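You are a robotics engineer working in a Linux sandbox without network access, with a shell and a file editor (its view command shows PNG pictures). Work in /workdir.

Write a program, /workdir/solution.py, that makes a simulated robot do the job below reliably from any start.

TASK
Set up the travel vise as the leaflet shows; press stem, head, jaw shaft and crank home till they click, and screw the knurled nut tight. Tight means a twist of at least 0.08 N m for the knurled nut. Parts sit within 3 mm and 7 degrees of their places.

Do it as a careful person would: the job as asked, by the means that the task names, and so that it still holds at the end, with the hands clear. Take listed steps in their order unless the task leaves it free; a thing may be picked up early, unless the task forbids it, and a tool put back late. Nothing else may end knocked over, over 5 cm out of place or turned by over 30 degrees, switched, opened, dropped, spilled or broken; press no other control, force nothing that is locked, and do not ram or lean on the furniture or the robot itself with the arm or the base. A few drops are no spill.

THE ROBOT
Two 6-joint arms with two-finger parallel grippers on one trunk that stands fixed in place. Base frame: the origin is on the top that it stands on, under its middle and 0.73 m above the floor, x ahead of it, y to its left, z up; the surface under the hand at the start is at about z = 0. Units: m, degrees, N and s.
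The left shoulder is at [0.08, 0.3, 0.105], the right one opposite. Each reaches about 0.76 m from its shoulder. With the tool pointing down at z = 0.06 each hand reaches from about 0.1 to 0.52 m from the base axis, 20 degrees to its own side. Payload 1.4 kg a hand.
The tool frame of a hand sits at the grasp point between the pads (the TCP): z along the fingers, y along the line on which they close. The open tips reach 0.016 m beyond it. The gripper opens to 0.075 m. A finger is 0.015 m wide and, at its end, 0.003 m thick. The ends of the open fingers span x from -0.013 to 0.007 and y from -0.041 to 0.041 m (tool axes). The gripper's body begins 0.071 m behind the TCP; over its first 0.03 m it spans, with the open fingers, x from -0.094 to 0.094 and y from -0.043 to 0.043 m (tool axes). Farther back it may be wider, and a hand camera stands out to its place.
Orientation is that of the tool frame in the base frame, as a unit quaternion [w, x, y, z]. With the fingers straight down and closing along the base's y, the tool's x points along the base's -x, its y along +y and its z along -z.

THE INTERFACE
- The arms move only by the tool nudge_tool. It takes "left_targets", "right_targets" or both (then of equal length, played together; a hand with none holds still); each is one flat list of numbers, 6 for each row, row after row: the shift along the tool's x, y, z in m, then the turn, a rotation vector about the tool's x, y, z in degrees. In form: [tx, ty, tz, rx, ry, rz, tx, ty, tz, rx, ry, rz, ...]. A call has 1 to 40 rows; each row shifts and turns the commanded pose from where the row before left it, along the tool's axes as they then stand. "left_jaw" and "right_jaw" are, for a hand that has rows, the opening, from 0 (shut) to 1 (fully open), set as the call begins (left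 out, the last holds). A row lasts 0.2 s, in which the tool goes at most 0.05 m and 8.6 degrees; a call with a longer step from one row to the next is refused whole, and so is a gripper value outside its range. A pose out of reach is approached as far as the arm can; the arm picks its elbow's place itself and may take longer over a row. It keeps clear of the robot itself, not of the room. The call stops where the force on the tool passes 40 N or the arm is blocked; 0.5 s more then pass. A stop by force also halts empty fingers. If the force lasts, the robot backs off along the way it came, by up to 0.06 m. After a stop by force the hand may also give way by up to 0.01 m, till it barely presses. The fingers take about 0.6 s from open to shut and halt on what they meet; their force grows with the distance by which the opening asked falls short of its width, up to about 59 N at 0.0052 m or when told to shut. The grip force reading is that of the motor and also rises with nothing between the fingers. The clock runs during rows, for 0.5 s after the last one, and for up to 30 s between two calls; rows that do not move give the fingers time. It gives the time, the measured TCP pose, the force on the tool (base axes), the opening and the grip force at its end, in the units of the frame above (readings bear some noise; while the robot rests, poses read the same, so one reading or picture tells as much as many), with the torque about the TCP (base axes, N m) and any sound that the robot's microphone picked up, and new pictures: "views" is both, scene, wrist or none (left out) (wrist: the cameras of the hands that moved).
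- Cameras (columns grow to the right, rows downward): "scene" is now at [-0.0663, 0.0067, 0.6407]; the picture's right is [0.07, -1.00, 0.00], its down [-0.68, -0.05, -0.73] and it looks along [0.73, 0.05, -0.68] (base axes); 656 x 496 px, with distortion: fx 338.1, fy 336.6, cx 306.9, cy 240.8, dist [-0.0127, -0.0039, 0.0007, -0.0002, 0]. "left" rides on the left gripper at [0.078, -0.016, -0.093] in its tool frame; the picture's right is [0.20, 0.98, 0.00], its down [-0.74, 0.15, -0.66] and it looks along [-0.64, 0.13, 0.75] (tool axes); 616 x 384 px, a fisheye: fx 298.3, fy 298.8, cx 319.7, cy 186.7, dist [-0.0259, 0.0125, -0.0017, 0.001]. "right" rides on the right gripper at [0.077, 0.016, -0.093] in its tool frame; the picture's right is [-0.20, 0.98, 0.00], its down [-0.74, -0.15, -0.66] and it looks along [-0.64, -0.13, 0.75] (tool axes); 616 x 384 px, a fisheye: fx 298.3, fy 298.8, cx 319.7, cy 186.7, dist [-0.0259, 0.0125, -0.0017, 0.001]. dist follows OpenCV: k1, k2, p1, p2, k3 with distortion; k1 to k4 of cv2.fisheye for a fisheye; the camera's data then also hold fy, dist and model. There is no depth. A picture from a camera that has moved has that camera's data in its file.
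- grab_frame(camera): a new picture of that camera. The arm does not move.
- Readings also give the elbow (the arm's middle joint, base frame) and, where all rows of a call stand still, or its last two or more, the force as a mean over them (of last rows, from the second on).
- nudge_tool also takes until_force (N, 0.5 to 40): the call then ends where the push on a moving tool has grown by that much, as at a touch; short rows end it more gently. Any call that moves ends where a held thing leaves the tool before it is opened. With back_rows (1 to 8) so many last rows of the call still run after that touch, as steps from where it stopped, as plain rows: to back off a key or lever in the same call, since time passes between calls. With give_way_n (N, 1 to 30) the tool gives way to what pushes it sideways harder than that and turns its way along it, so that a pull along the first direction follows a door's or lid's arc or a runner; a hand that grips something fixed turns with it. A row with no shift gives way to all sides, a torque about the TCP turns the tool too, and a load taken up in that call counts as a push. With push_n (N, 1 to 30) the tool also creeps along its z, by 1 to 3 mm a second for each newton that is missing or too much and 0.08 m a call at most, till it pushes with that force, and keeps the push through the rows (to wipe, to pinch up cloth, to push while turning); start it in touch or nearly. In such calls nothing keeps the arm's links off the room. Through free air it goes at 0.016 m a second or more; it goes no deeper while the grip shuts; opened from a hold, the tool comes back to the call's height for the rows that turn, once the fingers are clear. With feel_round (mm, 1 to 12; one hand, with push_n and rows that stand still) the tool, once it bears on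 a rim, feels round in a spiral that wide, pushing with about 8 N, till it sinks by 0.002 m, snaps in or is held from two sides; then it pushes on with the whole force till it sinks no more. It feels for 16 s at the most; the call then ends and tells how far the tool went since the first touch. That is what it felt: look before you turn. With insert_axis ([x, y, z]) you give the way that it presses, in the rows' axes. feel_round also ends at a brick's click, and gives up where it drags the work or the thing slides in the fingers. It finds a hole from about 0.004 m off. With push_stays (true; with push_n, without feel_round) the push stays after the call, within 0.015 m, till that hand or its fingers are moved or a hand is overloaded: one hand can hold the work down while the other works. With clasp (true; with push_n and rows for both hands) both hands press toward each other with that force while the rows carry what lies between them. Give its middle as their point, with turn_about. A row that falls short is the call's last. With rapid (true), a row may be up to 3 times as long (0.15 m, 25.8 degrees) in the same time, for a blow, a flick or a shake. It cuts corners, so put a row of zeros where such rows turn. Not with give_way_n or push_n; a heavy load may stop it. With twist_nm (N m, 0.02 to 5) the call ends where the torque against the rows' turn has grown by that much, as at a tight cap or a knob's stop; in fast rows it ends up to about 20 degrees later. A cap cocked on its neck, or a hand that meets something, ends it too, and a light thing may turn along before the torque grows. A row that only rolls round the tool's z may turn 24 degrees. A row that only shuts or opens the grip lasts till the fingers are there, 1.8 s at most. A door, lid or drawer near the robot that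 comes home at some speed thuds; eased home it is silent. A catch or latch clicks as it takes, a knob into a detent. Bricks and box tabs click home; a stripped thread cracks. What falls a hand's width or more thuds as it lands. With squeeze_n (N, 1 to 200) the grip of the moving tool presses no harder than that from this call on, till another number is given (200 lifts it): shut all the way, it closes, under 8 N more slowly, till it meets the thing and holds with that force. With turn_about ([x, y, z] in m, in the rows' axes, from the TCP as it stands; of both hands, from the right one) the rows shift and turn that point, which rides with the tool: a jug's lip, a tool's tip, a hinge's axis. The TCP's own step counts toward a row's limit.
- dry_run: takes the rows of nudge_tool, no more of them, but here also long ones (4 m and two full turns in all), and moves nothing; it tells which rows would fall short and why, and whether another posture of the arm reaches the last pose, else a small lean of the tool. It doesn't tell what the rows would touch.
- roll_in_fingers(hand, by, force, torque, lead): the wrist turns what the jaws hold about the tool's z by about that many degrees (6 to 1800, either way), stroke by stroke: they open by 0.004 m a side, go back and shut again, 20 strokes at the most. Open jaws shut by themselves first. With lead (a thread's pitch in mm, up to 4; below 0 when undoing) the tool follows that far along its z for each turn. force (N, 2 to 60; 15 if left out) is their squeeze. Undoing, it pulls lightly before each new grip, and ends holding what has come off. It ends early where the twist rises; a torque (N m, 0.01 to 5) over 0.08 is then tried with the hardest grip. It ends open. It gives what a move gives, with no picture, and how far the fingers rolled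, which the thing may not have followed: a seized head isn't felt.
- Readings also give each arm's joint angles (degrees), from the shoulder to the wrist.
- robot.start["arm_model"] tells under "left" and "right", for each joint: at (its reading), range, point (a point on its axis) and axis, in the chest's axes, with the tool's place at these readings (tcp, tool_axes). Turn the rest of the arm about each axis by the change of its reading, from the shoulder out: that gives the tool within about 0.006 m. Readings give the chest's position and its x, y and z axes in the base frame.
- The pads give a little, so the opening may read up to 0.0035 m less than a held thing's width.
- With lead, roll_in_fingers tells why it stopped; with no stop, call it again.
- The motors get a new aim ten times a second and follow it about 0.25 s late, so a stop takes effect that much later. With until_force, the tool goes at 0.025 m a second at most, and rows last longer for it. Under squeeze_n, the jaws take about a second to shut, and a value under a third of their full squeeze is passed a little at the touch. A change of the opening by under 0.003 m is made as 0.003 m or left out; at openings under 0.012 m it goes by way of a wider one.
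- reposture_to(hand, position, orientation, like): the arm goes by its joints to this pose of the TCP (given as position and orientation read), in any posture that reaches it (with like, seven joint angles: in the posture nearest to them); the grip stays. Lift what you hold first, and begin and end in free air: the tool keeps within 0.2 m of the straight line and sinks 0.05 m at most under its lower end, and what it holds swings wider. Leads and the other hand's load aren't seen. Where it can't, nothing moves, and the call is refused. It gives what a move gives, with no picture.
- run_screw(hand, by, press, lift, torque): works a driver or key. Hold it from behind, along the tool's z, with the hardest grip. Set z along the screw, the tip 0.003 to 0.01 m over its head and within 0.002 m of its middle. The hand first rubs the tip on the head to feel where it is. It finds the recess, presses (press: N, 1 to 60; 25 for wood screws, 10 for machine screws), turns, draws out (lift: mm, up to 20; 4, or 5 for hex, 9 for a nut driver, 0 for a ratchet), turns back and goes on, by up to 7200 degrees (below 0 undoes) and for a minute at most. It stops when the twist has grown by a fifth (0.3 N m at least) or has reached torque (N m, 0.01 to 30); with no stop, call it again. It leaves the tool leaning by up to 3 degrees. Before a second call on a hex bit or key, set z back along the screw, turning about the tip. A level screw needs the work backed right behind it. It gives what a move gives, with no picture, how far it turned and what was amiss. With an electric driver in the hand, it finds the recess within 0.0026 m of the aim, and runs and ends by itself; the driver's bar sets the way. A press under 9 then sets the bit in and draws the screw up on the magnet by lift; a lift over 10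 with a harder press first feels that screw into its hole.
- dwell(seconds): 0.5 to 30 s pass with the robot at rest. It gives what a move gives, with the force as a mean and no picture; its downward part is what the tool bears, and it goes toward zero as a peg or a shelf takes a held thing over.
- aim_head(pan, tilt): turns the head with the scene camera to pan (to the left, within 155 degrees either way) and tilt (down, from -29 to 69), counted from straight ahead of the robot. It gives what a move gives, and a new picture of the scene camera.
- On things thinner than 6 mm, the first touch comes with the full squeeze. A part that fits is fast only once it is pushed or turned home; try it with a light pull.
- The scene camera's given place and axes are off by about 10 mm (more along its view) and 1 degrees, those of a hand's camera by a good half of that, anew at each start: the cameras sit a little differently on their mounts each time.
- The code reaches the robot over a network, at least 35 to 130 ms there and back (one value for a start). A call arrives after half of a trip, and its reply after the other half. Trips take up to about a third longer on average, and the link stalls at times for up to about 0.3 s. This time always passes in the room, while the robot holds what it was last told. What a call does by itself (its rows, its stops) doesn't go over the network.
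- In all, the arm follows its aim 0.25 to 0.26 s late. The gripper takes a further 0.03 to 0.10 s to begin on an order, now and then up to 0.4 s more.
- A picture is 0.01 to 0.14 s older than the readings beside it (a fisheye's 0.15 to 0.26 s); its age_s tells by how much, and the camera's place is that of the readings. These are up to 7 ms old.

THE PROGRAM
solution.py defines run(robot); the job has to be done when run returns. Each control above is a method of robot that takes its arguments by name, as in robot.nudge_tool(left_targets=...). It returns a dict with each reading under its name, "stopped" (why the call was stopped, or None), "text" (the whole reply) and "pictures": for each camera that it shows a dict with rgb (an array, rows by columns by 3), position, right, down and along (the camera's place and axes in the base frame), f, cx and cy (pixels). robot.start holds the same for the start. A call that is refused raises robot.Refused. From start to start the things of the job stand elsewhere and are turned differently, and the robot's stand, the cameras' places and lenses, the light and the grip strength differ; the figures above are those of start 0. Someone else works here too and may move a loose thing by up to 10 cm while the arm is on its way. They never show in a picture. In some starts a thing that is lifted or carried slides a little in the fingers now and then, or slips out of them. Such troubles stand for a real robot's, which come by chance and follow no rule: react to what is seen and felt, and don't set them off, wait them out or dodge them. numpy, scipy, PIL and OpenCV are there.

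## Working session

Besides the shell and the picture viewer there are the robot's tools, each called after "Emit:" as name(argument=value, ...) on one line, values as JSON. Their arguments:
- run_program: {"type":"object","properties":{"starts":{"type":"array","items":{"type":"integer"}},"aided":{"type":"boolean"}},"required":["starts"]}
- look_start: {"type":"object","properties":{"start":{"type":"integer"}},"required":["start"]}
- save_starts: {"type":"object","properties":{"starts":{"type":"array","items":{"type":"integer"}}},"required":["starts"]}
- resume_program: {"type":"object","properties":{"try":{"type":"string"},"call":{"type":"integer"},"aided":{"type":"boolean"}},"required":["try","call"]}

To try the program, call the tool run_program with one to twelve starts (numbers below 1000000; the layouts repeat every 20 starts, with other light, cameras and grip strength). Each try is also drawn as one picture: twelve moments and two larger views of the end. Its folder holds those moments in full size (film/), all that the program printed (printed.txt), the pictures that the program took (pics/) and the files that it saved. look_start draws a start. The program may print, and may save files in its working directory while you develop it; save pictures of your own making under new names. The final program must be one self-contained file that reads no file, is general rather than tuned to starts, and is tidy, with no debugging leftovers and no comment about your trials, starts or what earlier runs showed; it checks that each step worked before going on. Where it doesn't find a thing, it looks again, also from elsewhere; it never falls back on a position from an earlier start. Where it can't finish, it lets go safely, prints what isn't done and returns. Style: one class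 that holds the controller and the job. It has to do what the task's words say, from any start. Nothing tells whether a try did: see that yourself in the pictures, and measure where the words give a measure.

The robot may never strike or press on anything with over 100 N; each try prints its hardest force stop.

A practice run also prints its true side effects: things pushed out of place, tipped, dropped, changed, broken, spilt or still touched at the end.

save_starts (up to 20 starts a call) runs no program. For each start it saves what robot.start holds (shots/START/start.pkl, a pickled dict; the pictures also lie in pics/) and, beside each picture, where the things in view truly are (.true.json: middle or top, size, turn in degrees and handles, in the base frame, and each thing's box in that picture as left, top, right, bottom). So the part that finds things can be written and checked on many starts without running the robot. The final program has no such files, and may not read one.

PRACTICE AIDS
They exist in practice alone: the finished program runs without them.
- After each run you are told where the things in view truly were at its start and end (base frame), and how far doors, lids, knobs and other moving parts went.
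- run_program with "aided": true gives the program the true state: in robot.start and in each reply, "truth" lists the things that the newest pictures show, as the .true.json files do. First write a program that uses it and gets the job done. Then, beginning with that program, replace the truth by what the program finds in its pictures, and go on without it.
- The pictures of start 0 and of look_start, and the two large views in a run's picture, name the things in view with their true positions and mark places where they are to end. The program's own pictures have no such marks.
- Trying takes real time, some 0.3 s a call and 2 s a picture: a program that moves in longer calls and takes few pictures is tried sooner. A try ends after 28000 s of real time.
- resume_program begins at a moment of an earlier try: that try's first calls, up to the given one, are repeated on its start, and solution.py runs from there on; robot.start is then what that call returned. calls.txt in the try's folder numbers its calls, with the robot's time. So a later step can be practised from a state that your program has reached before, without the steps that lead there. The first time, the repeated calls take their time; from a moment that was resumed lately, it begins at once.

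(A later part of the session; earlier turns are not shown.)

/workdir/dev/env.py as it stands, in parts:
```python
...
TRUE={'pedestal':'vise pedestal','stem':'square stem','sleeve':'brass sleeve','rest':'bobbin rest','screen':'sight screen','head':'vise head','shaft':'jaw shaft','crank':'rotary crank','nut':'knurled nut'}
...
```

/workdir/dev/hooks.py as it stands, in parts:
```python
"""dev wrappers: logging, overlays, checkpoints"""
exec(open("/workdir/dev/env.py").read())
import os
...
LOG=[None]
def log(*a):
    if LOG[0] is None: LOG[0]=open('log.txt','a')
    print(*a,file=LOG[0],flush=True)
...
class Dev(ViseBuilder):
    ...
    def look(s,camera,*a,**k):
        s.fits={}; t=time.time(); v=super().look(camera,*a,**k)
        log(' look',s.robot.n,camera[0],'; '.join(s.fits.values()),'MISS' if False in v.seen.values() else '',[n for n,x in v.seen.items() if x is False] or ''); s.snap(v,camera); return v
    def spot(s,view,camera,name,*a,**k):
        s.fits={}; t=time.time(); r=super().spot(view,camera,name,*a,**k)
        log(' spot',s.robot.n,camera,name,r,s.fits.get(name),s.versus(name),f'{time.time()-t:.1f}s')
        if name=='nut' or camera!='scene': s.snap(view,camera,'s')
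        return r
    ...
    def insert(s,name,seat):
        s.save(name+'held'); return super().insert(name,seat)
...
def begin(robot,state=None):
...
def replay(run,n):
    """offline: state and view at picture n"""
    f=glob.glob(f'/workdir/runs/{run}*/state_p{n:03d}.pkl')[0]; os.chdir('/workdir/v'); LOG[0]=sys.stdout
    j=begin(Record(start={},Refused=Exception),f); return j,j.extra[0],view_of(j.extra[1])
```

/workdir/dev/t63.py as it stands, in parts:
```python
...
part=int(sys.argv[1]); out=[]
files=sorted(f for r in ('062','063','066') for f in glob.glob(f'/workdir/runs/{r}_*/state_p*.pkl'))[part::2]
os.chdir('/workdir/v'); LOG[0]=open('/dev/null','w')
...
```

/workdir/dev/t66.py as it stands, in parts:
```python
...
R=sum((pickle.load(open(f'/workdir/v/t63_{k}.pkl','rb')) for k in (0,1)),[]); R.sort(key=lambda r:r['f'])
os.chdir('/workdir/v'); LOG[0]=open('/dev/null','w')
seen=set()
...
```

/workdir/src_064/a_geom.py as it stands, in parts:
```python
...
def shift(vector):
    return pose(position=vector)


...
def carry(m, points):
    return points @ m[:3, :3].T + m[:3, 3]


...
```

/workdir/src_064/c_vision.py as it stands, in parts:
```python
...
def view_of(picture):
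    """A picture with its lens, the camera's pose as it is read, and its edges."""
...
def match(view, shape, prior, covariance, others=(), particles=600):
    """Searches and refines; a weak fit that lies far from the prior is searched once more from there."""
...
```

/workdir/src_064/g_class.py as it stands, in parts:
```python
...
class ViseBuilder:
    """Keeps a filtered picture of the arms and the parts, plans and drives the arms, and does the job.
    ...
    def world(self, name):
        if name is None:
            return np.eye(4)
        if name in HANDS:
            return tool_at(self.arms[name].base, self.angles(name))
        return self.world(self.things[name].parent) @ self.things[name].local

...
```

```bash
cd /workdir && awk '/STEP set_pedestal/{f=1} f{print} /STEP stem/{exit}' runs/066_start219/log.txt | cut -c1-200 | head -120
```

```text
STEP set_pedestal True at [192.1, -92.9, 16.0] yaw -76.1 err [-2.9, 3.1, 0.0] tyaw -73.0 tilt 0
== checkpoint set_pedestal call 63 t 105.4 offs [[-0.8, -0.0, -0.5, 0.8, -2.2, 2.6], [-0.3, 0.5, -0.0, 3.4, 1.0, 1.2]]
 look 65 l   
 spot 65 left stem True stem 70 d7.5,1.6 at [485.0, 222.0, 59.8] yaw -92.1 err [-0.0, 2.0, -0.2] tyaw -90.0 tilt 0 0.2s
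PLAN stem left grip 51 seat 1 open 34 q [-11.0, 18.0, 97.0, 36.0, 85.0, -8.0] -> [-70.0, 6.0, 110.0, 35.0, 93.0, 5.0] [183.0, -59.0, 10.0] [-0. -0.  1.] 0.0s
 look 68 l stem 73 d1.7,0.7  
 look 70 l stem 68  
 jaw 78 left 0 -> 9.2 52.6
 look 80 l stem 72 d0.8,0.3  
== checkpoint stemheld call 80 t 127.2 offs [[-1.2, -0.1, -0.4, 0.6, -2.4, 1.9], [-0.4, 0.5, -0.0, 3.3, 1.0, 1.0]]
 settle 82 88 [-0.3, -3.8, 0.3, -16.9, 0.8, -1.0]
 look 89 l stem 74 d9.6,29.4; pede 86 d5.4,1.1  
 look 90 r pede 68 d8.0,1.4  
 settle 90 96 [-0.3, -3.7, 0.2, -14.7, -0.1, 2.1]
 look 97 l stem 69 d4.4,12.2; rest 62  
 look 98 r pede 71 d0.7,0.6  
 settle 98 104 [-0.0, -3.0, 0.6, -11.8, 0.3, 1.6]
 look 105 l stem 66 d1.5,4.1  
 look 106 r pede 74 MISS ['stem']
 settle 106 112 [-0.1, -2.7, 0.5, -11.3, 1.3, 2.2]
 look 113 l stem 66 d2.6,1.8  
 look 114 r pede 75 MISS ['stem']
 settle 114 120 [0.1, -2.7, 0.6, -11.2, 0.2, 1.5]
  128 feed 37.6 37.2/1N 36.8/2N 37.4/2N at 37.4 side [-1.8, 4.1] rot [2.4, -1.0, -1.7]
  148 seek  at 38.1 side [-0.9, -6.7] rot [1.4, 0.6, 0.7]
  164 feed 37.4 37.0/1N 37.2/0N .. 35.4/4N 35.5/4N 34.7/4N 35.6/4N 35.2/4N 35.4/4N 35.8/4N 34.5/4N 35.6/4N at 35.6 side [-1.0, 4.7] rot [3.4, 0.8, 0.5]
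 look 165 l stem 66 d5.4,15.2  
 look 174 l stem 62 d0.4,2.4  
 look 175 r pede 82 d1.6,0.2  
 settle 175 181 [-0.2, -1.4, 0.4, -5.6, 0.8, 0.8]
 look 182 l stem 58 d3.0,1.7  
 look 183 r pede 81 MISS ['stem']
 settle 183 189 [0.0, -1.0, -0.1, -3.6, 1.0, 0.9]
 look 190 l stem 67 d1.0,0.9  
 look 191 r pede 81 MISS ['stem']
 settle 191 197 [0.1, -0.7, 0.2, -3.1, -0.3, 0.3]
 look 198 l stem 69 d6.5,11.6  
 look 199 r pede 81 MISS ['stem']
   # 200 nudge_tool stopped in row 7 (left hand): the force on the tool passed its limit at 46 N (the readings are from after the stop); the commanded pose is now the measured one left hand out of rea
TROUBLE 200 stopped in row 7 (left hand): the force on the tool passed its limit at 46 N (the readings are from after the stop); the commanded pose is now the measured one drive < glide < settle < set
== checkpoint t200 call 200 t 257.9 offs [[-1.9, -0.1, -0.5, 0.8, -2.5, 0.3], [-1.0, 1.1, -0.7, 3.2, 0.7, 0.6]]
 look 221 l   
 spot 221 left stem True stem 65 d3.4,7.3 at [285.1, 147.6, 8.4] yaw -49.2 err [-5.9, 0.6, 3.4] tyaw -77.0 tilt 90 0.3s
PLAN stem left grip 550 seat 2 open 34 q [-23.0, 33.0, 90.0, 72.0, 92.0, -33.0] -> [-70.0, -18.0, 161.0, -43.0, 94.0, 1.0] [178.0, -59.0, 10.0] [ 0. -0.  1.] 0.3s
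 settle 222 225 [-0.4, -0.1, 0.1, -0.3, -1.9, 1.9]
 look 226 l stem 91 d2.1,2.5; rest 90 d3.7,0.4  
 look 229 l stem 89 d1.7,1.6; rest 89  
 settle 230 236 [-0.2, -0.3, 0.1, 0.2, 1.4, -2.2]
 jaw 237 left 0 -> 8.9 52.8
 look 239 l stem 88 d1.9,3.0; rest 92 d0.8,0.1  
== checkpoint stemheld call 239 t 311.7 offs [[-1.6, -0.2, -0.4, 0.5, -2.4, 0.5], [-1.3, 1.1, -0.7, 3.3, 0.8, 0.5]]
 look 249 l stem 77 d0.3,1.0  
 look 250 r pede 79 d1.5,0.2; stem 84 d5.9,0.7  
 look 253 l stem 72  
 look 254 r pede 80; stem 82 d1.6,0.9  
  266 feed 24.0 23.6/1N 23.2/2N 23.2/2N at 23.2 side [-1.5, -1.1] rot [0.7, -1.1, -1.8]
  276 seek  at 23.8 side [6.0, 1.3] rot [0.1, 0.2, -3.3]
  287 feed 24.7 24.0/1N 23.7/2N 23.2/3N 22.9/4N 23.4/3N 22.9/4N 22.8/4N 22.7/4N 23.3/4N 22.9/4N at 22.9 side [-1.8, -1.2] rot [1.6, 1.1, 0.1]
 look 288 l stem 71 d0.8,4.9  
 look 294 l stem 77 d0.4,0.9  
 look 295 r pede 79; stem 75 d2.1,0.7  
 look 301 l stem 77; rest 70 d0.8,0.2  
 look 302 r pede 79; stem 76 d1.3,0.1  
 look 309 l stem 75; rest 68 d0.6,0.1  
 look 310 r pede 80; stem 76 d0.9,0.2  
  326 feed 23.9 23.4/1N 23.5/0N 23.0/1N 22.8/2N 22.8/2N at 22.8 side [-2.1, -0.5] rot [1.1, -0.9, -1.9]
  342 seek  at 23.5 side [7.1, 1.9] rot [0.3, 0.7, -0.0]
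  352 feed 23.8 23.2/1N 23.2/2N 22.4/3N 22.7/2N 22.6/3N 22.4/4N 22.1/4N 20.9/4N 15.5/3N at 15.5 side [-1.3, -0.1] rot [-0.2, 0.0, 0.2]
 look 353 l stem 79; rest 68 d1.4,0.2  
  363 feed 12.5 11.0 10.7 8.0/1N 6.0/0N 5.3 2.8/1N 3.0/0N 2.9/1N at 2.9 side [-4.4, 0.9] rot [-0.1, 1.2, -0.0]
 look 368 l stem 75 d3.0,2.7; rest 64 d2.4,1.0  
  368 left True at 4.2 side [0.1, 0.1] rot [-1.0, 1.9, 1.7]
PLAN stem right grip 51 seat 0 open 34 q [70.0, -14.0, 126.0, 48.0, 112.0, 50.0] -> [72.0, -12.0, 125.0, 49.0, 115.0, 53.0] [179.0, -61.0, 10.0] [-0. -0.  1.] 0.0s
 look 373 r stem 72 d4.5,1.4; pede 84 d0.9,0.2  
 look 376 r stem 65 d0.9,0.5; pede 82 d0.7,0.2  
 jaw 383 right 0 -> 8.9 52.8
 look 384 r stem 72 d0.8,1.4; pede 83 d1.3,0.1  
== checkpoint stemheld call 384 t 487.8 offs [[-2.1, -0.6, 0.3, -0.4, -2.5, 0.2], [-1.8, 1.2, -0.4, 3.4, 0.6, 0.8]]
  386 feed 1.9 1.6/1N at 1.6 side [-1.0, -2.2] rot [-0.4, 0.4, 0.4]
   # 394 nudge_tool None heard: snap
  395 press 1.1/6N 0.8/8N 0.7/10N 0.2/12N -0.0/14N -0.5/16N -3.1/18N -2.6/20N 1.4 at 1.4 side [-1.1, -0.2] rot [-0.7, 0.6, 0.4]
 look 400 r stem 70 d2.7,2.5; pede 83 d1.5,0.2  
  400 left True at -0.2 side [0.1, 0.1] rot [-2.2, 0.5, -1.0]
STEP stem True at [180.5, -60.6, 66.3] yaw -76.1 err [-3.5, 1.4, 0.3] tyaw -163.0 tilt 0
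```

```bash
cd /workdir && grep -h " settle" runs/06[0-36]_*/log.txt | python -c "
import sys,re,numpy as np
v=[eval(l[l.index('['):]) for l in sys.stdin]; v=np.array(v); d=np.linalg.norm(v[:,3:],axis=1)
print(len(d), np.histogram(d,[2,3,4,5,6,8,10,15,30,100]))"; grep " settle" runs/06[0-36]_*/log.txt | python -c "
import sys,re,numpy as np
for l in sys.stdin:
    v=np.array(eval(l[l.index('['):]))
    if np.linalg.norm(v[3:])>4.5: print(l.strip()[5:])"; cat src/d_arm.py | head -30
```

```text
062_start112/log.txt: settle 931 937 [1.2, -0.0, -0.1, -1.5, -2.9, -6.8]
062_start141/log.txt: settle 197 203 [0.1, 3.8, -0.0, 17.6, -1.3, -2.1]
062_start141/log.txt: settle 205 211 [-0.1, -5.7, -0.2, -26.8, -0.2, -7.0]
063_start162/log.txt: settle 141 147 [0.2, 0.1, -0.2, -0.5, -0.9, -4.7]
# ---------------------------------------------------------------- arms

HANDS = ('left', 'right')
JOINTS = [0, 1, 3, 4, 5, 6]
SHOULDER, UPPER_ARM, FOREARM, WRIST = np.array([(20, 0, 105.1), (0, 0, 264), (-60, 0, 245), (0, 0, 73.9)]) * MM
TIP = np.array([44.1, 0, 166.4]) * MM
STIFFNESS = np.array([80, 80, 80, 10, 10, 10.0])


def rotations(axis, angles):
    k = skew(axis)
    angles = np.asarray(angles)[..., None, None]
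    return np.eye(3) + np.sin(angles) * k + (1 - np.cos(angles)) * (k @ k)


def chain(base, q):
    """The frames of the six joints and of the tool. The angles may be stacked."""
    frames = np.zeros(q.shape[:-1] + (7, 4, 4))
    rotation, position = np.eye(3), base
    links = zip((0 * X, SHOULDER, UPPER_ARM, FOREARM, WRIST, 0 * X), (Z, Y, Y, Y, X, Z))
    for i, (link, axis) in enumerate(links):
        position = position + rotation @ link
        rotation = rotation @ rotations(axis, q[..., i] - (i == 4) * np.pi / 2)
        frames[..., i, :3, :3], frames[..., i, :3, 3] = rotation, position
    frames[..., 6, :3, :3], frames[..., 6, :3, 3] = rotation, position + rotation @ TIP
    frames[..., 3, 3] = 1
    return frames


def tool_at(base, q):Traceback (most recent call last):
  File "<string>", line 3, in <module>
    v=[eval(l[l.index('['):]) for l in sys.stdin]; v=np.array(v); d=np.linalg.norm(v[:,3:],axis=1)
              ~~~~~~~^^^^^
ValueError: substring not found
Traceback (most recent call last):
  File "<string>", line 4, in <module>
    v=np.array(eval(l[l.index('['):]))
                      ~~~~~~~^^^^^
ValueError: substring not found
```

```bash
cd /workdir && grep "^ settle" runs/05[5-9]_*/log.txt runs/06[0-36]_*/log.txt | python -c "
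import sys,re,numpy as np
L=list(sys.stdin)
v=np.array([eval(l[l.index('['):]) for l in L]); d=np.linalg.norm(v[:,3:],axis=1)
print(len(d), np.histogram(d,[2,3,4,5,6,8,10,15,30,100]))
for l,x in zip(L,d):
    if x>4.5: print(l.strip()[5:])"; awk '/STEP set_pedestal/{f=1} f{print} /STEP stem/{exit}' runs/062_start141/log.txt | cut -c1-200 | head -70
```

```text
113 (array([72, 26,  5,  1,  1,  0,  4,  3,  0]), array([  2,   3,   4,   5,   6,   8,  10,  15,  30, 100]))
059_start51/log.txt: settle 996 1002 [0.1, -0.9, -0.0, 0.5, 0.4, -4.8]
062_start112/log.txt: settle 931 937 [1.2, -0.0, -0.1, -1.5, -2.9, -6.8]
062_start141/log.txt: settle 197 203 [0.1, 3.8, -0.0, 17.6, -1.3, -2.1]
062_start141/log.txt: settle 205 211 [-0.1, -5.7, -0.2, -26.8, -0.2, -7.0]
063_start162/log.txt: settle 141 147 [0.2, 0.1, -0.2, -0.5, -0.9, -4.7]
066_start219/log.txt: settle 82 88 [-0.3, -3.8, 0.3, -16.9, 0.8, -1.0]
066_start219/log.txt: settle 90 96 [-0.3, -3.7, 0.2, -14.7, -0.1, 2.1]
066_start219/log.txt: settle 98 104 [-0.0, -3.0, 0.6, -11.8, 0.3, 1.6]
066_start219/log.txt: settle 106 112 [-0.1, -2.7, 0.5, -11.3, 1.3, 2.2]
066_start219/log.txt: settle 114 120 [0.1, -2.7, 0.6, -11.2, 0.2, 1.5]
066_start219/log.txt: settle 175 181 [-0.2, -1.4, 0.4, -5.6, 0.8, 0.8]
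STEP set_pedestal True at [194.2, -92.5, 16.0] yaw -76.2 err [13.2, 1.5, 0.0] tyaw -77.0 tilt 0
== checkpoint set_pedestal call 114 t 148.2 offs [[1.9, 0.0, -0.2, -0.5, -0.6, -1.4], [0.6, 0.0, -0.8, -2.8, 0.6, -0.4]]
 look 116 l   
 spot 116 left stem True stem 72 d12.7,1.0 at [438.3, 232.2, 59.8] yaw -88.2 err [3.3, 12.2, -0.2] tyaw -90.0 tilt 0 0.2s
PLAN stem left grip 51 seat 1 cost 0.0 open 34 q [-12.0, 7.0, 110.0, 34.0, 83.0, -12.0] -> [-70.0, 6.0, 110.0, 35.0, 93.0, 6.0] [186.0, -58.0, 10.0] [0. 0. 1.] 0.0s
 look 120 l stem 80 d3.1,0.6; rest 66 d5.5,1.2  
 look 123 l stem 78 d1.1,0.3; rest 66 d1.0,0.2  
 jaw 131 left 0 -> 9.0 58.9
 look 133 l stem 77 d1.4,9.0; rest 62 d1.6,0.2  
== checkpoint stemheld call 133 t 167.1 offs [[2.4, -0.0, 0.3, -1.0, 1.2, -1.0], [0.6, 0.1, -0.8, -2.9, 0.5, -0.2]]
 look 141 l stem 71 d1.7,0.9; pede 88 d8.4,1.1; rest 86 d4.3,0.7  
 look 142 r pede 76 d2.3,0.6; stem 81 d0.2,0.8  
 look 147 l stem 71 d6.1,4.6; pede 87 d1.1,0.2; rest 83  
 look 148 r pede 77; stem 80 d2.1,1.6  
 look 151 l stem 77; pede 89 d2.1,0.3; rest 85 d0.6,0.1  
 look 152 r pede 74; stem 71 d0.8,0.6  
 look 155 l stem 81; pede 89 d0.5,0.1; rest 83  
 look 156 r pede 74; stem 79 d4.0,5.6  
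  170 feed 22.8 21.5/1N 21.5/0N 21.5/2N 21.4/2N 21.6/2N at 21.6 side [-1.5, -0.0] rot [1.1, -1.4, -1.7]
  194 seek  at 16.8 side [0.1, -4.5] rot [-2.3, -0.9, -1.1]
  194 feed  at 16.8 side [0.1, -4.5] rot [-2.3, -0.9, -1.1]
 look 195 l stem 70 d4.7,5.2; pede 85 d4.4,0.6; rest 86 d0.6,0.1  
 settle 197 203 [0.1, 3.8, -0.0, 17.6, -1.3, -2.1]
 look 204 l stem 71 d9.9,8.7; pede 79 d6.6,0.9; rest 85  
 look 205 r pede 76 d13.0,0.9; stem 62 d4.9,1.9  
 settle 205 211 [-0.1, -5.7, -0.2, -26.8, -0.2, -7.0]
 look 212 l stem 78 d1.7,2.9; pede 78 d8.1,5.5; rest 83 d5.7,0.7  
 look 213 r pede 64 d10.1,0.3; stem 75 d9.4,1.8  
 look 217 l stem 75 d6.1,5.9; pede 88 d2.0,0.4; rest 78  
 look 218 r pede 66; stem 73 d1.5,1.3  
 look 223 l stem 74 d0.1,1.3; pede 85 d0.5,0.2; rest 79  
 look 224 r pede 67; stem 74  
  236 feed 22.5 22.2/1N 22.3/0N 22.0/1N 21.8/2N 22.0/2N at 22.0 side [-0.7, 0.0] rot [1.4, -1.5, -1.9]
  245 seek  at 15.5 side [-0.7, -0.9] rot [-0.5, -0.9, -1.4]
  245 feed  at 15.5 side [-0.7, -0.9] rot [-0.5, -0.9, -1.4]
 look 246 l stem 78; pede 80 d1.2,0.2; rest 84  
  253 feed 11.4 11.1 11.0/1N 10.8/2N 10.7/3N 10.6/3N at 10.6 side [1.4, 1.3] rot [-1.0, 0.4, 0.7]
 look 258 l stem 78 d2.1,1.2; pede 81 d1.3,0.2; rest 76 d0.6,0.1  
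  258 left True at 2.6 side [-0.1, 0.1] rot [-0.2, -1.4, 0.3]
PLAN stem left grip 87 seat 0 cost 0.0 open 34 q [-72.0, -2.0, 118.0, 34.0, 90.0, -2.0] -> [-72.0, -1.0, 116.0, 35.0, 89.0, -1.0] [170.0, -31.0, 11.0] [-0.01 -0.    1.  ] 0.0s
 look 262 l stem 74 d1.2,0.7; pede 81; rest 77  
 look 265 l stem 80 d1.1,0.5; pede 79; rest 79  
 jaw 272 left 0 -> 9.0 58.9
 look 273 l stem 74 d1.2,0.3; pede 79 d1.0,0.2; rest 86 d0.5,0.1  
== checkpoint stemheld call 273 t 312.5 offs [[2.0, -0.2, 0.8, -1.1, 1.0, -1.0], [0.6, 0.2, -0.8, -2.7, 0.3, -0.5]]
  275 feed 2.5 2.4/1N at 2.4 side [-0.3, -0.7] rot [-0.0, -0.5, -0.2]
   # 281 nudge_tool None heard: snap
  282 press 1.6/6N 1.4/8N 1.0/10N 0.8/12N 0.5/14N -1.1/16N 1.5 at 1.5 side [-0.7, 0.5] rot [-0.1, 0.0, -0.1]
 look 287 l stem 81 d1.1,1.2; pede 81; rest 78 d0.7,0.2  
  287 left True at -0.5 side [0.1, 0.1] rot [-0.3, 0.7, -0.8]
STEP stem True at [170.6, -31.4, 66.0] yaw -71.2 err [11.6, -5.4, 0.0] tyaw -162.0 tilt 0
```

```bash
cd /workdir && sed -n 250,284p src/g_class.py; cat src/e_find.py
```

```text
        if quality(fit) > SURE:
            self.absorb(hand, eye, fit)

    def spot(self, view, camera, name, near=0 * X, reach=1.0, knocked=False):
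        """Looks for a part in a picture, within a reach of a place, and notes where it is."""
        def wanted(points):
            chosen = ((points > REGION[0] - [0.13 * knocked, 0]) & (points < REGION[1])).all(-1)
            chosen &= np.linalg.norm(points - near[:2], axis=1) < reach
            chosen &= (self.ground(points) == height) | (not knocked)
            for place in [place for wrong, place in self.misleading if wrong == name and camera == 'scene']:
                chosen &= np.linalg.norm(points - place[:2], axis=1) > 0.025
            return chosen
        look, eye, known = LOOKS[name], EYES[camera], self.things.get(name)
        stances = [stance for stance in look.stances if stance.stand not in self.things or known and known.parent]
        fits, knocked = [], knocked or not stances
        for height in (0, PLATE)[:1 + knocked]:
            fits += detect(view, shift(-height * Z) @ self.world(eye), look, stances + knocked * look.knocked,
                           self.screens(camera, name), wanted, 14 if knocked else 8, max(self.askew(name), 1.5))
        fit = max(fits, key=lambda fit: fit.worth, default=None)
        if not fit or fit.worth < (0.5 if camera == 'scene' else SURE):
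            return False
        fit.world = self.world(eye) @ fit.place
        if (not known or np.greater(gap(self.world(name), fit.world), (0.03, 12)).any()
                or knocked and abs(self.world(name)[2, 3] - fit.world[2, 3]) > 0.01):
            if known:
                self.forget(name)
            self.lay(name, fit.world, 20, 30)
            spots = carry(fit.world, fit.stance.shape.spots) * [1, 1, 0] + 2 * MM * Z
            self.keep_clutter(lambda solids, place: (depth_in(solids, spots - place[:3, 3]) > 0).mean() < 0.15)
        self.absorb(name, eye, fit)
        self.things[name].rough = np.linalg.norm(fit.place[:3, 3]) > 0.27
        if self.things[name].rough:
            self.loosen(self.things[name].parent or name, table_spread(fit.world, look.anchor, 3, 2, self.askew(name)))
        return True

# ---------------------------------------------------------------- finding things

REGION = np.array([[0.07, -0.62], [0.68, 0.52]])
LOOKOUTS = np.array([*itertools.product((0.2, 0.36, 0.52), (0, -0.18, 0.18, -0.36, 0.34), [0]),
                     (0.07, 0.15, 0), (0.07, -0.15, 0)])
TUMBLED, WIDE = 8, 3200
SPHERE = [turn(Z, 137.5 * k)[:3, :3] @ turn(Y, np.arccos((k - 19.5) / 20) / DEG)[:3, 2] for k in range(40)]


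def resting(name, up):
    """A thing's model, and its pose when it rests on the table with this direction up."""
    rotation = Rotation.align_vectors([Z], [unit(np.array(up, float))])[0].as_matrix()
    return Record(shape=MODELS[name], pose=pose(rotation, -Z * (MODELS[name].corners @ rotation[2]).min()), stand=None)


def standing(name, stand, slid=False):
    """The same for a thing in its stand. If it has slid there, the stand is left out of the model."""
    shape = MODELS[name] if slid else model(MODELS[name].solids + MODELS[stand].solids)
    return Record(shape=shape, pose=resting(stand, Z).pose, stand=stand)


def looks(colour, anchor, area, period, stances, knocked=()):
    """How a thing shows: a colour, a point (mm) that has it, the least area (mm2) of it there, the turn after which
    it looks the same, the ways in which it is laid out, and the ways in which it may lie after a fall."""
    return Record(colour=colour, anchor=np.array(anchor) * MM, area=area, period=period, stances=stances,
                  knocked=list(knocked))


LOOKS = {
    'pedestal': looks(DARK, (35, 0, 8), 900, 360, [resting('pedestal', Z)]),
    'screen': looks(BLUE, (0, 0, 9), 100, 360, [resting('screen', Z)],
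                    [resting('screen', up) for up in ((0.45, -0.89, 0), (-0.45, 0.89, 0), (0, 0.69, -0.73), -Y)]),
    'rest': looks(RED, (0, 0, 9), 100, 360, [resting('rest', Z)],
                  [resting('rest', up) for up in ((-0.05, 0.98, 0.19), (-0.05, -0.98, 0.19), (0.21, 0, -0.98))]),
    'shaft': looks(BRASS, (35, 0, 0), 40, 360, [standing('shaft', 'cradle')],
                   [resting('shaft', Z), standing('shaft', 'cradle', slid=True)]),
    'stem': looks(RED, (0, 0, 90), 10, 360, [standing('stem', 'holder')], [resting('stem', X)]),
    'head': looks(DARK, (0, 0, -5), 200, 360, [resting('head', up) for up in (Y, -Y, Z)],
                  [resting('head', up) for up in (X, -X, (-0.85, 0, 0.52), (0.91, 0, 0.42))]),
    'crank': looks(BRASS, (-7, 0, 0), 50, 360, [resting('crank', up) for up in ((0, 1, 0.125), (0, -1, 0.125), -X)],
                   [resting('crank', (0.96, 0, -0.27))]),
    'sleeve': looks(BRASS, (0, 0, 18), 100, 90, [resting('sleeve', Z)], [resting('sleeve', X)]),
    'nut': looks(BRASS, (0, 0, 7), 40, 1, [resting('nut', Z)], [resting('nut', X), resting('nut', -Z)]),
}


def table_spread(world, anchor, degrees, millimetres, lean):
    """The covariance of a thing that may turn about a point and slide on the table."""
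    to_own = adjoint(shift(anchor) @ pose(world[:3, :3].T))
    return to_own @ spread([lean, lean, degrees], [millimetres, millimetres, lean]) @ to_own.T


def at_height(camera, rays, height):
    """Where rays of a camera reach a height over the table, in its own frame."""
    return rays * ((height - camera[2, 3]) / (rays @ camera[2, :3]))[..., None]


def guesses_at(view, camera, look, stance, spots, tumbled):
    """For each turn of a stance, its best pose and score with the anchor on one of these spots."""
    step, places, tips = 15, 80, np.outer((-5, 0, 5), Z * DEG)
    if tumbled:
        step, places, tips = 30, 12, np.random.default_rng(0).uniform(-17, 17, (80, 3)) * DEG
    back, middle = inverse(camera), spots.mean(0)
    level = 1 if np.linalg.norm(middle - camera[:3, 3]) > 0.3 else 2
    moves = np.array([np.r_[tip, spot - middle] for tip in tips for spot in spots[::len(spots) // places + 1]])
    for yaw in range(0, look.period if abs(stance.pose[2, 2]) > 0.9 else 360, step):
        world = shift(middle) @ turn(Z, yaw) @ shift(-carry(stance.pose, look.anchor)) @ stance.pose
        seen = outline(view, stance.shape, back @ world)
        if seen.share > 0.5 and seen.lengths.sum() > 15:
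            twists = moves @ adjoint(inverse(world) @ shift(middle)).T
            value = scores(view, level, probes(view, seen, back @ world, 50), twists)
            yield value.max(), stance, world @ from_twist(twists[value.argmax()])


def detect(view, camera, look, stances, others, wanted, tries, lean):
    """Looks for a thing wherever its colour shows, at the places on the table that are wanted. Gives the fits,
    best first; their worth is raised where holes show, and lowered where the colour reaches beyond the thing."""
    mask = maps_of(view, 0)[ORIENTATIONS + look.colour] > 0.3
    every = mask.sum() // 15000 + 1
    patches = cv2.connectedComponents(mask.astype(np.uint8))[1][mask][::every]
    rays = rays_of(view, np.argwhere(mask)[::every, ::-1].astype(float))
    keep = np.nonzero(in_picture(view, rays) & (rays @ camera[2, :3] < -0.2))[0]
    heights = [carry(stance.pose, look.anchor)[2] for stance in stances]
    keep = keep[~hidden(at_height(camera, rays[keep], max(heights)), others)]
    rays, patches, guesses = rays[keep], patches[keep], []
    for stance, height in zip(stances, heights):
        points = carry(camera, at_height(camera, rays, height))
        points = points[wanted(points[:, :2])]
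        cells, member = np.unique(np.floor(points[:, :2] / max(0.04, 0.12 * camera[2, 3])), axis=0, return_inverse=True)
        for spots in (points[member.ravel() == cell] for cell in range(len(cells))):
            pixel = np.linalg.norm(spots.mean(0) - camera[:3, 3]) / view.focal[0]
            if len(spots) * every * pixel ** 2 >= look.area * MM ** 2:
                guesses += guesses_at(view, camera, look, stance, spots, lean >= TUMBLED)
    back, fits, taken = inverse(camera), [], []
    for _, stance, world in sorted(guesses, key=lambda guess: -guess[0]):
        near = [other for other in taken if gap(other @ shift(look.anchor), world @ shift(look.anchor))[0] < 0.02]
        if len(near) > tries / 2 or any(gap(other, world)[1] < 20 for other in near):
            continue
        taken.append(world)
        covariance = table_spread(world, look.anchor, 7, max(lean, 4), lean)
        twist, _ = search(view, stance.shape, back @ world, covariance, others, particles=400)
        fit = refine(view, stance.shape, back @ world, covariance, twist, others)
        if fit is not None and fit.seen.share > 0.5:
            margin = 1.5 * fit.place[2, 3] / view.focal[0]
            inside = hidden(2 * rays, [screen_of(stance.shape.solids, fit.place, margin)])
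            beyond = 1 - inside.sum() / max(np.isin(patches, patches[inside]).sum(), 1)
            shadowy = view.fisheye and look.colour == DARK
            fit.stance, fit.worth = stance, quality(fit) + 0.25 * fit.holes - (0.1 if shadowy else 0.3) * beyond
            fits.append(fit)
        if len(taken) == tries:
            break
    return sorted(fits, key=lambda fit: -fit.worth)


def find_leaflets(view, camera, others):
    """The poses of the boards that stand behind the parts."""
    back, shape, fits = inverse(camera), MODELS['leaflet'], []
    for x, y in itertools.product((0.47, 0.55, 0.63), np.arange(-0.4, 0.7, 0.07)):
        covariance = spread([0.7, 0.7, 2], [30, 25, 4])
        twist, value = search(view, shape, back @ shift([x, y, 0]), covariance, others, particles=300)
        if value > 0.5:
            fit = refine(view, shape, back @ shift([x, y, 0]), covariance, twist, others)
            if quality(fit) > 0.6 and fit.seen.share > 0.4:
                fits.append(fit)
    found = []
    for fit in sorted(fits, key=lambda fit: -quality(fit)):
        if all(gap(fit.place, other.place)[0] > 0.42 for other in found):
            found.append(fit)
    return found


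def opened(mask, size):
    return cv2.morphologyEx(mask.astype(np.uint8), cv2.MORPH_OPEN, np.ones((size, size), np.uint8))


def find_clutter(view, camera, others):
    """Whatever else stands out from the wide surfaces of the table: for each patch a prism about its middle, as high
    as it can be, and the ray on which the camera sees that middle."""
    grid = np.stack(np.meshgrid(*(np.arange(a, b, 2.5 * MM) for a, b in REGION.T), [0], indexing='ij'), -1)[:, :, 0]
    points = carry(inverse(camera), grid)
    top = sample(cv2.GaussianBlur(view.rgb, (0, 0), 0.8), project(view, points)).astype(np.uint8)
    covered = hidden(points.reshape(-1, 3), others).reshape(top.shape[:2]) | ~in_picture(view, points)
    bare = cv2.dilate(covered.astype(np.uint8), np.ones((5, 5), np.uint8)) == 0
    tones, close, usual = (np.log(cv2.medianBlur(top, size) + 15.0) @ (np.eye(3) - 0.2) for size in (1, 11, 41))
    odd = bare & (KDTree(usual[::12, ::12][bare[::12, ::12]]).query(tones)[0] > 0.17)
    surfaces = usual[::8, ::8][(bare & (np.linalg.norm(close - usual, axis=2) < 0.05))[::8, ::8]]
    difference, nearest = KDTree(surfaces).query(tones)
    kinds, apart = connected_components(cdist(surfaces, surfaces) < 0.08)[1][nearest], bare.copy()
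    for kind in np.unique(kinds):
        alike = bare & (kinds == kind) & (difference < 0.22)
        count, patches = cv2.connectedComponents((alike | ~bare).astype(np.uint8))
        apart &= ~(alike & (np.bincount(patches[alike], minlength=count) > WIDE)[patches])
    count, patches = cv2.connectedComponents(opened(odd, 3) | opened(apart, 5))
    found = []
    for patch in (grid[patches == k] for k in range(1, count)):
        away = np.linalg.norm(patch[:, :2] - camera[:2, 3], axis=1)
        height, middle = min(np.ptp(away) * camera[2, 3] / away.max(), 0.045), patch.mean(0)
        if 12 < len(patch) < 2 * WIDE:
            prism = solid((np.vstack([patch, patch + height * Z]) - middle) / MM, DARK)
            found.append(Record(solids=[prism], ray=carry(inverse(camera), middle)))
    return found
```

```bash
cd /workdir && grep "MISS" runs/05[5-9]_*/log.txt runs/06[0-36]_*/log.txt | grep "pedestal" | cut -c6-150 | head -50; echo; grep -h "^ spot" runs/05[5-9]_*/log.txt runs/06[0-36]_*/log.txt | grep -v scene | awk '{print $4, $5}' | sort | uniq -c
```

```text
062_start116/log.txt: look 77 r  MISS ['pedestal']
063_start161/log.txt: look 87 r rest 80 d0.7,0.3 MISS ['pedestal']

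      1 crank False
     43 crank True
     53 head True
     38 nut True
     11 pedestal False
     37 pedestal True
      3 rest False
     44 rest True
      2 screen False
     30 screen True
     10 shaft False
     50 shaft True
     34 sleeve True
     35 stem True
```

```bash
cd /workdir && python - <<'EOF'
import glob,re,numpy as np
for f in sorted(glob.glob('runs/05[5-9]_*/log.txt')+glob.glob('runs/06[0-36]_*/log.txt')):
    first={}; out=[]; fum=set(); order=[]
    for l in open(f):
        m=re.match(r' spot (\d+) (\w+) (\w+) True .*? at (\[.*?\])',l)
        if l.startswith('TROUBLE'): break
        if m:
            n,cam,name,p=int(m[1]),m[2],m[3],np.array(eval(m[4]))
            if cam=='scene' and n<4: first[name]=p
            elif name in first:
                d=np.linalg.norm((p-first.pop(name))[:2]); order.append(name)
                if d>30: out.append(f'{name}@{n} #{len(order)} {d:.0f}mm')
    if out: print(f[5:-8],out,order[:3])
EOF
```

```text
062_start100 ['crank@575 #8 30mm'] ['pedestal', 'stem', 'sleeve']
062_start113 ['nut@4 #1 32mm', 'pedestal@48 #2 34mm'] ['nut', 'pedestal', 'stem']
062_start141 ['rest@4 #1 32mm', 'nut@40 #2 37mm'] ['rest', 'nut', 'pedestal']
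063_start162 ['stem@73 #3 35mm'] ['screen', 'pedestal', 'stem']
063_start168 ['crank@634 #9 473mm'] ['nut', 'pedestal', 'stem']
063_start179 ['rest@4 #1 38mm'] ['rest', 'pedestal', 'stem']
066_start215 ['sleeve@158 #4 62mm'] ['nut', 'pedestal', 'stem']
```

```bash
cd /workdir && cat > dev/t67.py <<'EOF'
"""neighbours in confirm pictures"""
import sys; sys.path.insert(0,'/workdir/dev')
from hooks import *
import re
part=int(sys.argv[1]); out=[]
os.chdir('/workdir/v'); LOG[0]=open('/dev/null','w')
for d in sorted(x for r in ('062','063','066') for x in glob.glob(f'/workdir/runs/{r}_*'))[part::2]:
    for l in open(d+'/log.txt'):
        m=re.match(r' spot (\d+) (left|right) (\w+) True',l)
        if not m: continue
        f=f'{d}/state_p{int(m[1]):03d}.pkl'
        if not os.path.exists(f): continue
        j=begin(Record(start={},Refused=Exception),f); cam,view=j.extra[0],view_of(j.extra[1]); name=m[3]
        if name not in j.things or name in j.fumbled: continue
        ViseBuilder.look(j,cam,view=view); point=carry(j.world(name),LOOKS[name].anchor)
        if not ViseBuilder.spot(j,view,cam,name,point,.17): continue
        point=carry(j.world(name),LOOKS[name].anchor)
        for o in [o for o in LOOKS if o in j.things and j.things[o].rough and j.things[o].parent is None and o!=name and o not in j.fumbled]:
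            place=carry(j.world(o),LOOKS[o].anchor); W=j.world(o)
            if np.linalg.norm(place-point)>.25: continue
            j.fits={}; t=time.time(); r=ViseBuilder.spot(j,view,cam,o,place,.13)
            tr=next((t for t in j.now.get('truth') or [] if t['name']==TRUE[o]),None)
            g=gap(W@shift(LOOKS[o].anchor),j.world(o)@shift(LOOKS[o].anchor))
            print(o,r,d[14:].replace('_start','_'),m[1],'for',name,f'dist {np.linalg.norm(place-point)*1000:.0f}',j.fits.get(o,''),f'moved {g[0]*1000:.0f},{g[1]:.0f}' if r else '','BIG' if r and (g[0]>.03 or g[1]>12) else '',r and tr and np.round((carry(j.world(o),MODELS[o].middle)-tr['centre'])*1000),f'{time.time()-t:.1f}s',flush=True)
EOF
python dev/t67.py 0 > v/t67_0.txt 2>&1 & python dev/t67.py 1 > v/t67_1.txt 2>&1; wait; cat v/t67_?.txt | awk '{print $1,$2}' | sort | uniq -c; grep -h BIG v/t67_?.txt; grep -h True v/t67_?.txt | awk '{print $1,$10}' | sort | awk '{a[$1]=a[$1]" "$2} END{for(k in a) print k,a[k]}'
```

```text
     54 crank False
     52 crank True
     39 head False
     46 head True
     42 nut False
     57 nut True
     21 pedestal False
      8 pedestal True
     12 rest False
      3 rest True
     15 screen False
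     30 screen True
     20 sleeve False
     29 sleeve True
sleeve True 062_112 38 for crank dist 208 slee 69 d3.4,1.4 moved 3,55 BIG [-7. -9. -0.] 0.2s
sleeve True 062_112 125 for stem dist 117 slee 84 d0.2,1.0 moved 14,24 BIG [10. -2. -0.] 0.2s
sleeve True 062_114 110 for stem dist 112 slee 79 moved 1,14 BIG [-1. -0. -0.] 0.2s
sleeve True 062_116 80 for pedestal dist 165 slee 81 d0.6,0.6 moved 1,21 BIG [ 3. -6. -0.] 0.2s
sleeve True 062_116 83 for pedestal dist 162 slee 72 d1.2,0.6 moved 2,19 BIG [ 5. -4. -0.] 0.2s
head True 062_116 187 for sleeve dist 90 head 72 moved 5,180 BIG [ 8.  0. -0.] 1.2s
head True 062_118 14 for crank dist 99 head 79 d0.8,0.2 moved 8,180 BIG [-4.  0. -0.] 0.9s
sleeve True 062_118 14 for crank dist 123 slee 86 moved 10,74 BIG [1. 1. 0.] 0.2s
head True 062_118 112 for stem dist 129 head 70 moved 6,180 BIG [ 0.  7. -0.] 1.1s
head True 062_118 170 for sleeve dist 64 head 81 d0.7,0.1 moved 6,180 BIG [ 1.  2. -0.] 0.5s
pedestal True 063_161 4 for rest dist 148 pede 67 d2.0,0.6 moved 4,180 BIG [ 8. -4. -0.] 0.2s
head True 063_161 38 for nut dist 145 head 76 d1.4,0.2 moved 2,180 BIG [12. -1. -0.] 0.9s
head True 063_161 348 for screen dist 225 head 72 d0.6,0.1 moved 4,180 BIG [ 8.  4. -0.] 0.6s
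sleeve True 063_163 66 for stem dist 195 slee 75 d1.1,3.9 moved 5,50 BIG [ 7.  9. -0.] 0.1s
crank True 063_165 4 for rest dist 150 cran 57 d3.3,0.4 moved 110,153 BIG [-96. -62.   3.] 0.3s
sleeve True 063_165 75 for pedestal dist 124 slee 81 d0.9,1.5 moved 3,21 BIG [12.  0. -0.] 0.1s
head True 063_165 109 for stem dist 166 head 72 moved 5,180 BIG [ 7.  5. -0.] 0.7s
sleeve True 063_165 109 for stem dist 107 slee 86 d0.4,0.8 moved 4,22 BIG [10.  8. -0.] 0.2s
sleeve True 063_170 75 for stem dist 187 slee 81 moved 4,13 BIG [ 9.  4. -0.] 0.2s
head True 066_215 67 for stem dist 129 head 71 moved 11,180 BIG [ 1. -2.  0.] 0.7s
head True 062_113 48 for pedestal dist 230 head 72 d2.3,0.8 moved 42,180 BIG [ 0. 15. -0.] 0.7s
head True 062_113 239 for sleeve dist 141 head 69 d1.4,0.2 moved 5,180 BIG [ 2. -9. -0.] 0.5s
crank True 062_113 239 for sleeve dist 242 cran 59 d0.4,1.1 moved 16,93 BIG [-0. 11.  4.] 0.5s
head True 062_113 387 for screen dist 133 head 78 d0.7,0.0 moved 7,180 BIG [  4. -10.  -0.] 1.2s
sleeve True 062_115 4 for pedestal dist 158 slee 78 d1.2,0.9 moved 3,38 BIG [-3. -4. -0.] 0.1s
head True 062_115 37 for stem dist 126 head 64 moved 12,180 BIG [-0. -0. -0.] 2.0s
sleeve True 062_115 37 for stem dist 103 slee 82 d0.5,1.2 moved 8,18 BIG [ 3. -5. -0.] 0.1s
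head True 062_117 110 for pedestal dist 105 head 64 d0.7,0.2 moved 4,180 BIG [ 6. -4. -0.] 2.3s
sleeve True 062_117 110 for pedestal dist 131 slee 84 d0.6,2.5 moved 4,41 BIG [ 4. -3. -0.] 0.1s
head True 062_117 222 for sleeve dist 101 head 68 d0.7,0.1 moved 5,180 BIG [ 7. -7. -0.] 1.9s
sleeve True 062_119 75 for stem dist 99 slee 84 d0.3,1.2 moved 7,61 BIG [-1.  2. -0.] 0.1s
head True 062_141 4 for rest dist 237 head 76 d2.1,0.4 moved 30,180 BIG [ 9. -9. -0.] 0.6s
nut True 062_141 4 for rest dist 115 nut 88 d0.5,0.4 moved 32,4 BIG [12. -6. -0.] 0.0s
pedestal True 062_141 40 for nut dist 180 pede 84 moved 33,0 BIG [17. -1.  0.] 0.4s
head True 062_141 470 for screen dist 227 head 72 moved 1,180 BIG [10.  5. -0.] 0.7s
head True 063_162 4 for screen dist 213 head 80 d1.7,0.4 moved 8,180 BIG [10. 19. -0.] 0.6s
sleeve True 063_168 44 for pedestal dist 124 slee 88 d0.5,1.9 moved 4,63 BIG [ 2. -9. -0.] 0.1s
sleeve True 063_176 72 for pedestal dist 113 slee 85 d0.6,0.5 moved 2,30 BIG [ 7. -3. -0.] 0.1s
screen True 063_179 4 for rest dist 231 scre 74 d0.8,0.4 moved 39,2 BIG [-16.  14.  -0.] 0.3s
sleeve True 063_179 37 for pedestal dist 150 slee 78 d0.9,0.9 moved 3,34 BIG [-2.  1. -0.] 0.1s
sleeve True 063_179 66 for stem dist 97 slee 86 d0.4,1.3 moved 1,38 BIG [ 1. -1. -0.] 0.1s
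head True 066_213 4 for pedestal dist 228 head 77 d1.1,0.2 moved 8,180 BIG [ 5.  5. -0.] 0.4s
head True 066_213 114 for sleeve dist 146 head 80 moved 4,180 BIG [ 4. -6.  0.] 0.5s
head True 066_213 272 for screen dist 135 head 75 moved 9,180 BIG [ 7. -5. -0.] 1.0s
screen True 066_219 4 for rest dist 193 scre 69 d1.6,0.3 moved 33,4 BIG [-9. 18. -0.] 0.3s
nut True 066_219 4 for rest dist 209 nut 82 d1.2,3.5 moved 36,11 BIG [-10.  19.  -0.] 0.0s
sleeve True 066_219 36 for pedestal dist 151 slee 75 d0.6,0.6 moved 5,77 BIG [ -5. -17.  -0.] 0.1s
sleeve True 066_219 65 for stem dist 98 slee 85 d0.3,3.1 moved 4,69 BIG [-3.  4. -0.] 0.1s
screen  68 69 69 72 73 73 73 73 74 74 74 74 75 75 77 78 78 79 79 80 80 80 81 83 83 83 84 84 86 87
nut  72 74 76 76 76 80 82 82 82 82 83 84 84 84 84 84 84 84 85 85 85 85 85 85 86 86 86 87 87 87 87 87 87 87 87 87 87 87 87 88 88 88 88 88 88 88 88 88 88 88 88 89 90 90 90 91 91
rest  78 80 91
pedestal  67 84 84 85 85 88 89 96
crank  57 59 63 65 65 65 66 67 68 68 69 70 70 70 71 73 73 73 73 74 74 75 76 76 77 77 77 77 78 78 78 79 79 79 80 80 81 81 81 81 82 82 82 82 82 82 83 84 84 85 85 86
head  64 64 66 68 69 70 70 71 71 71 71 72 72 72 72 72 72 72 73 74 74 74 74 74 75 75 76 76 76 76 76 77 77 77 77 78 79 79 79 80 80 80 81 82 82 82
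sleeve  64 69 72 72 75 75 78 78 79 79 80 80 81 81 81 81 82 83 84 84 84 85 85 86 86 86 87 87 88
```

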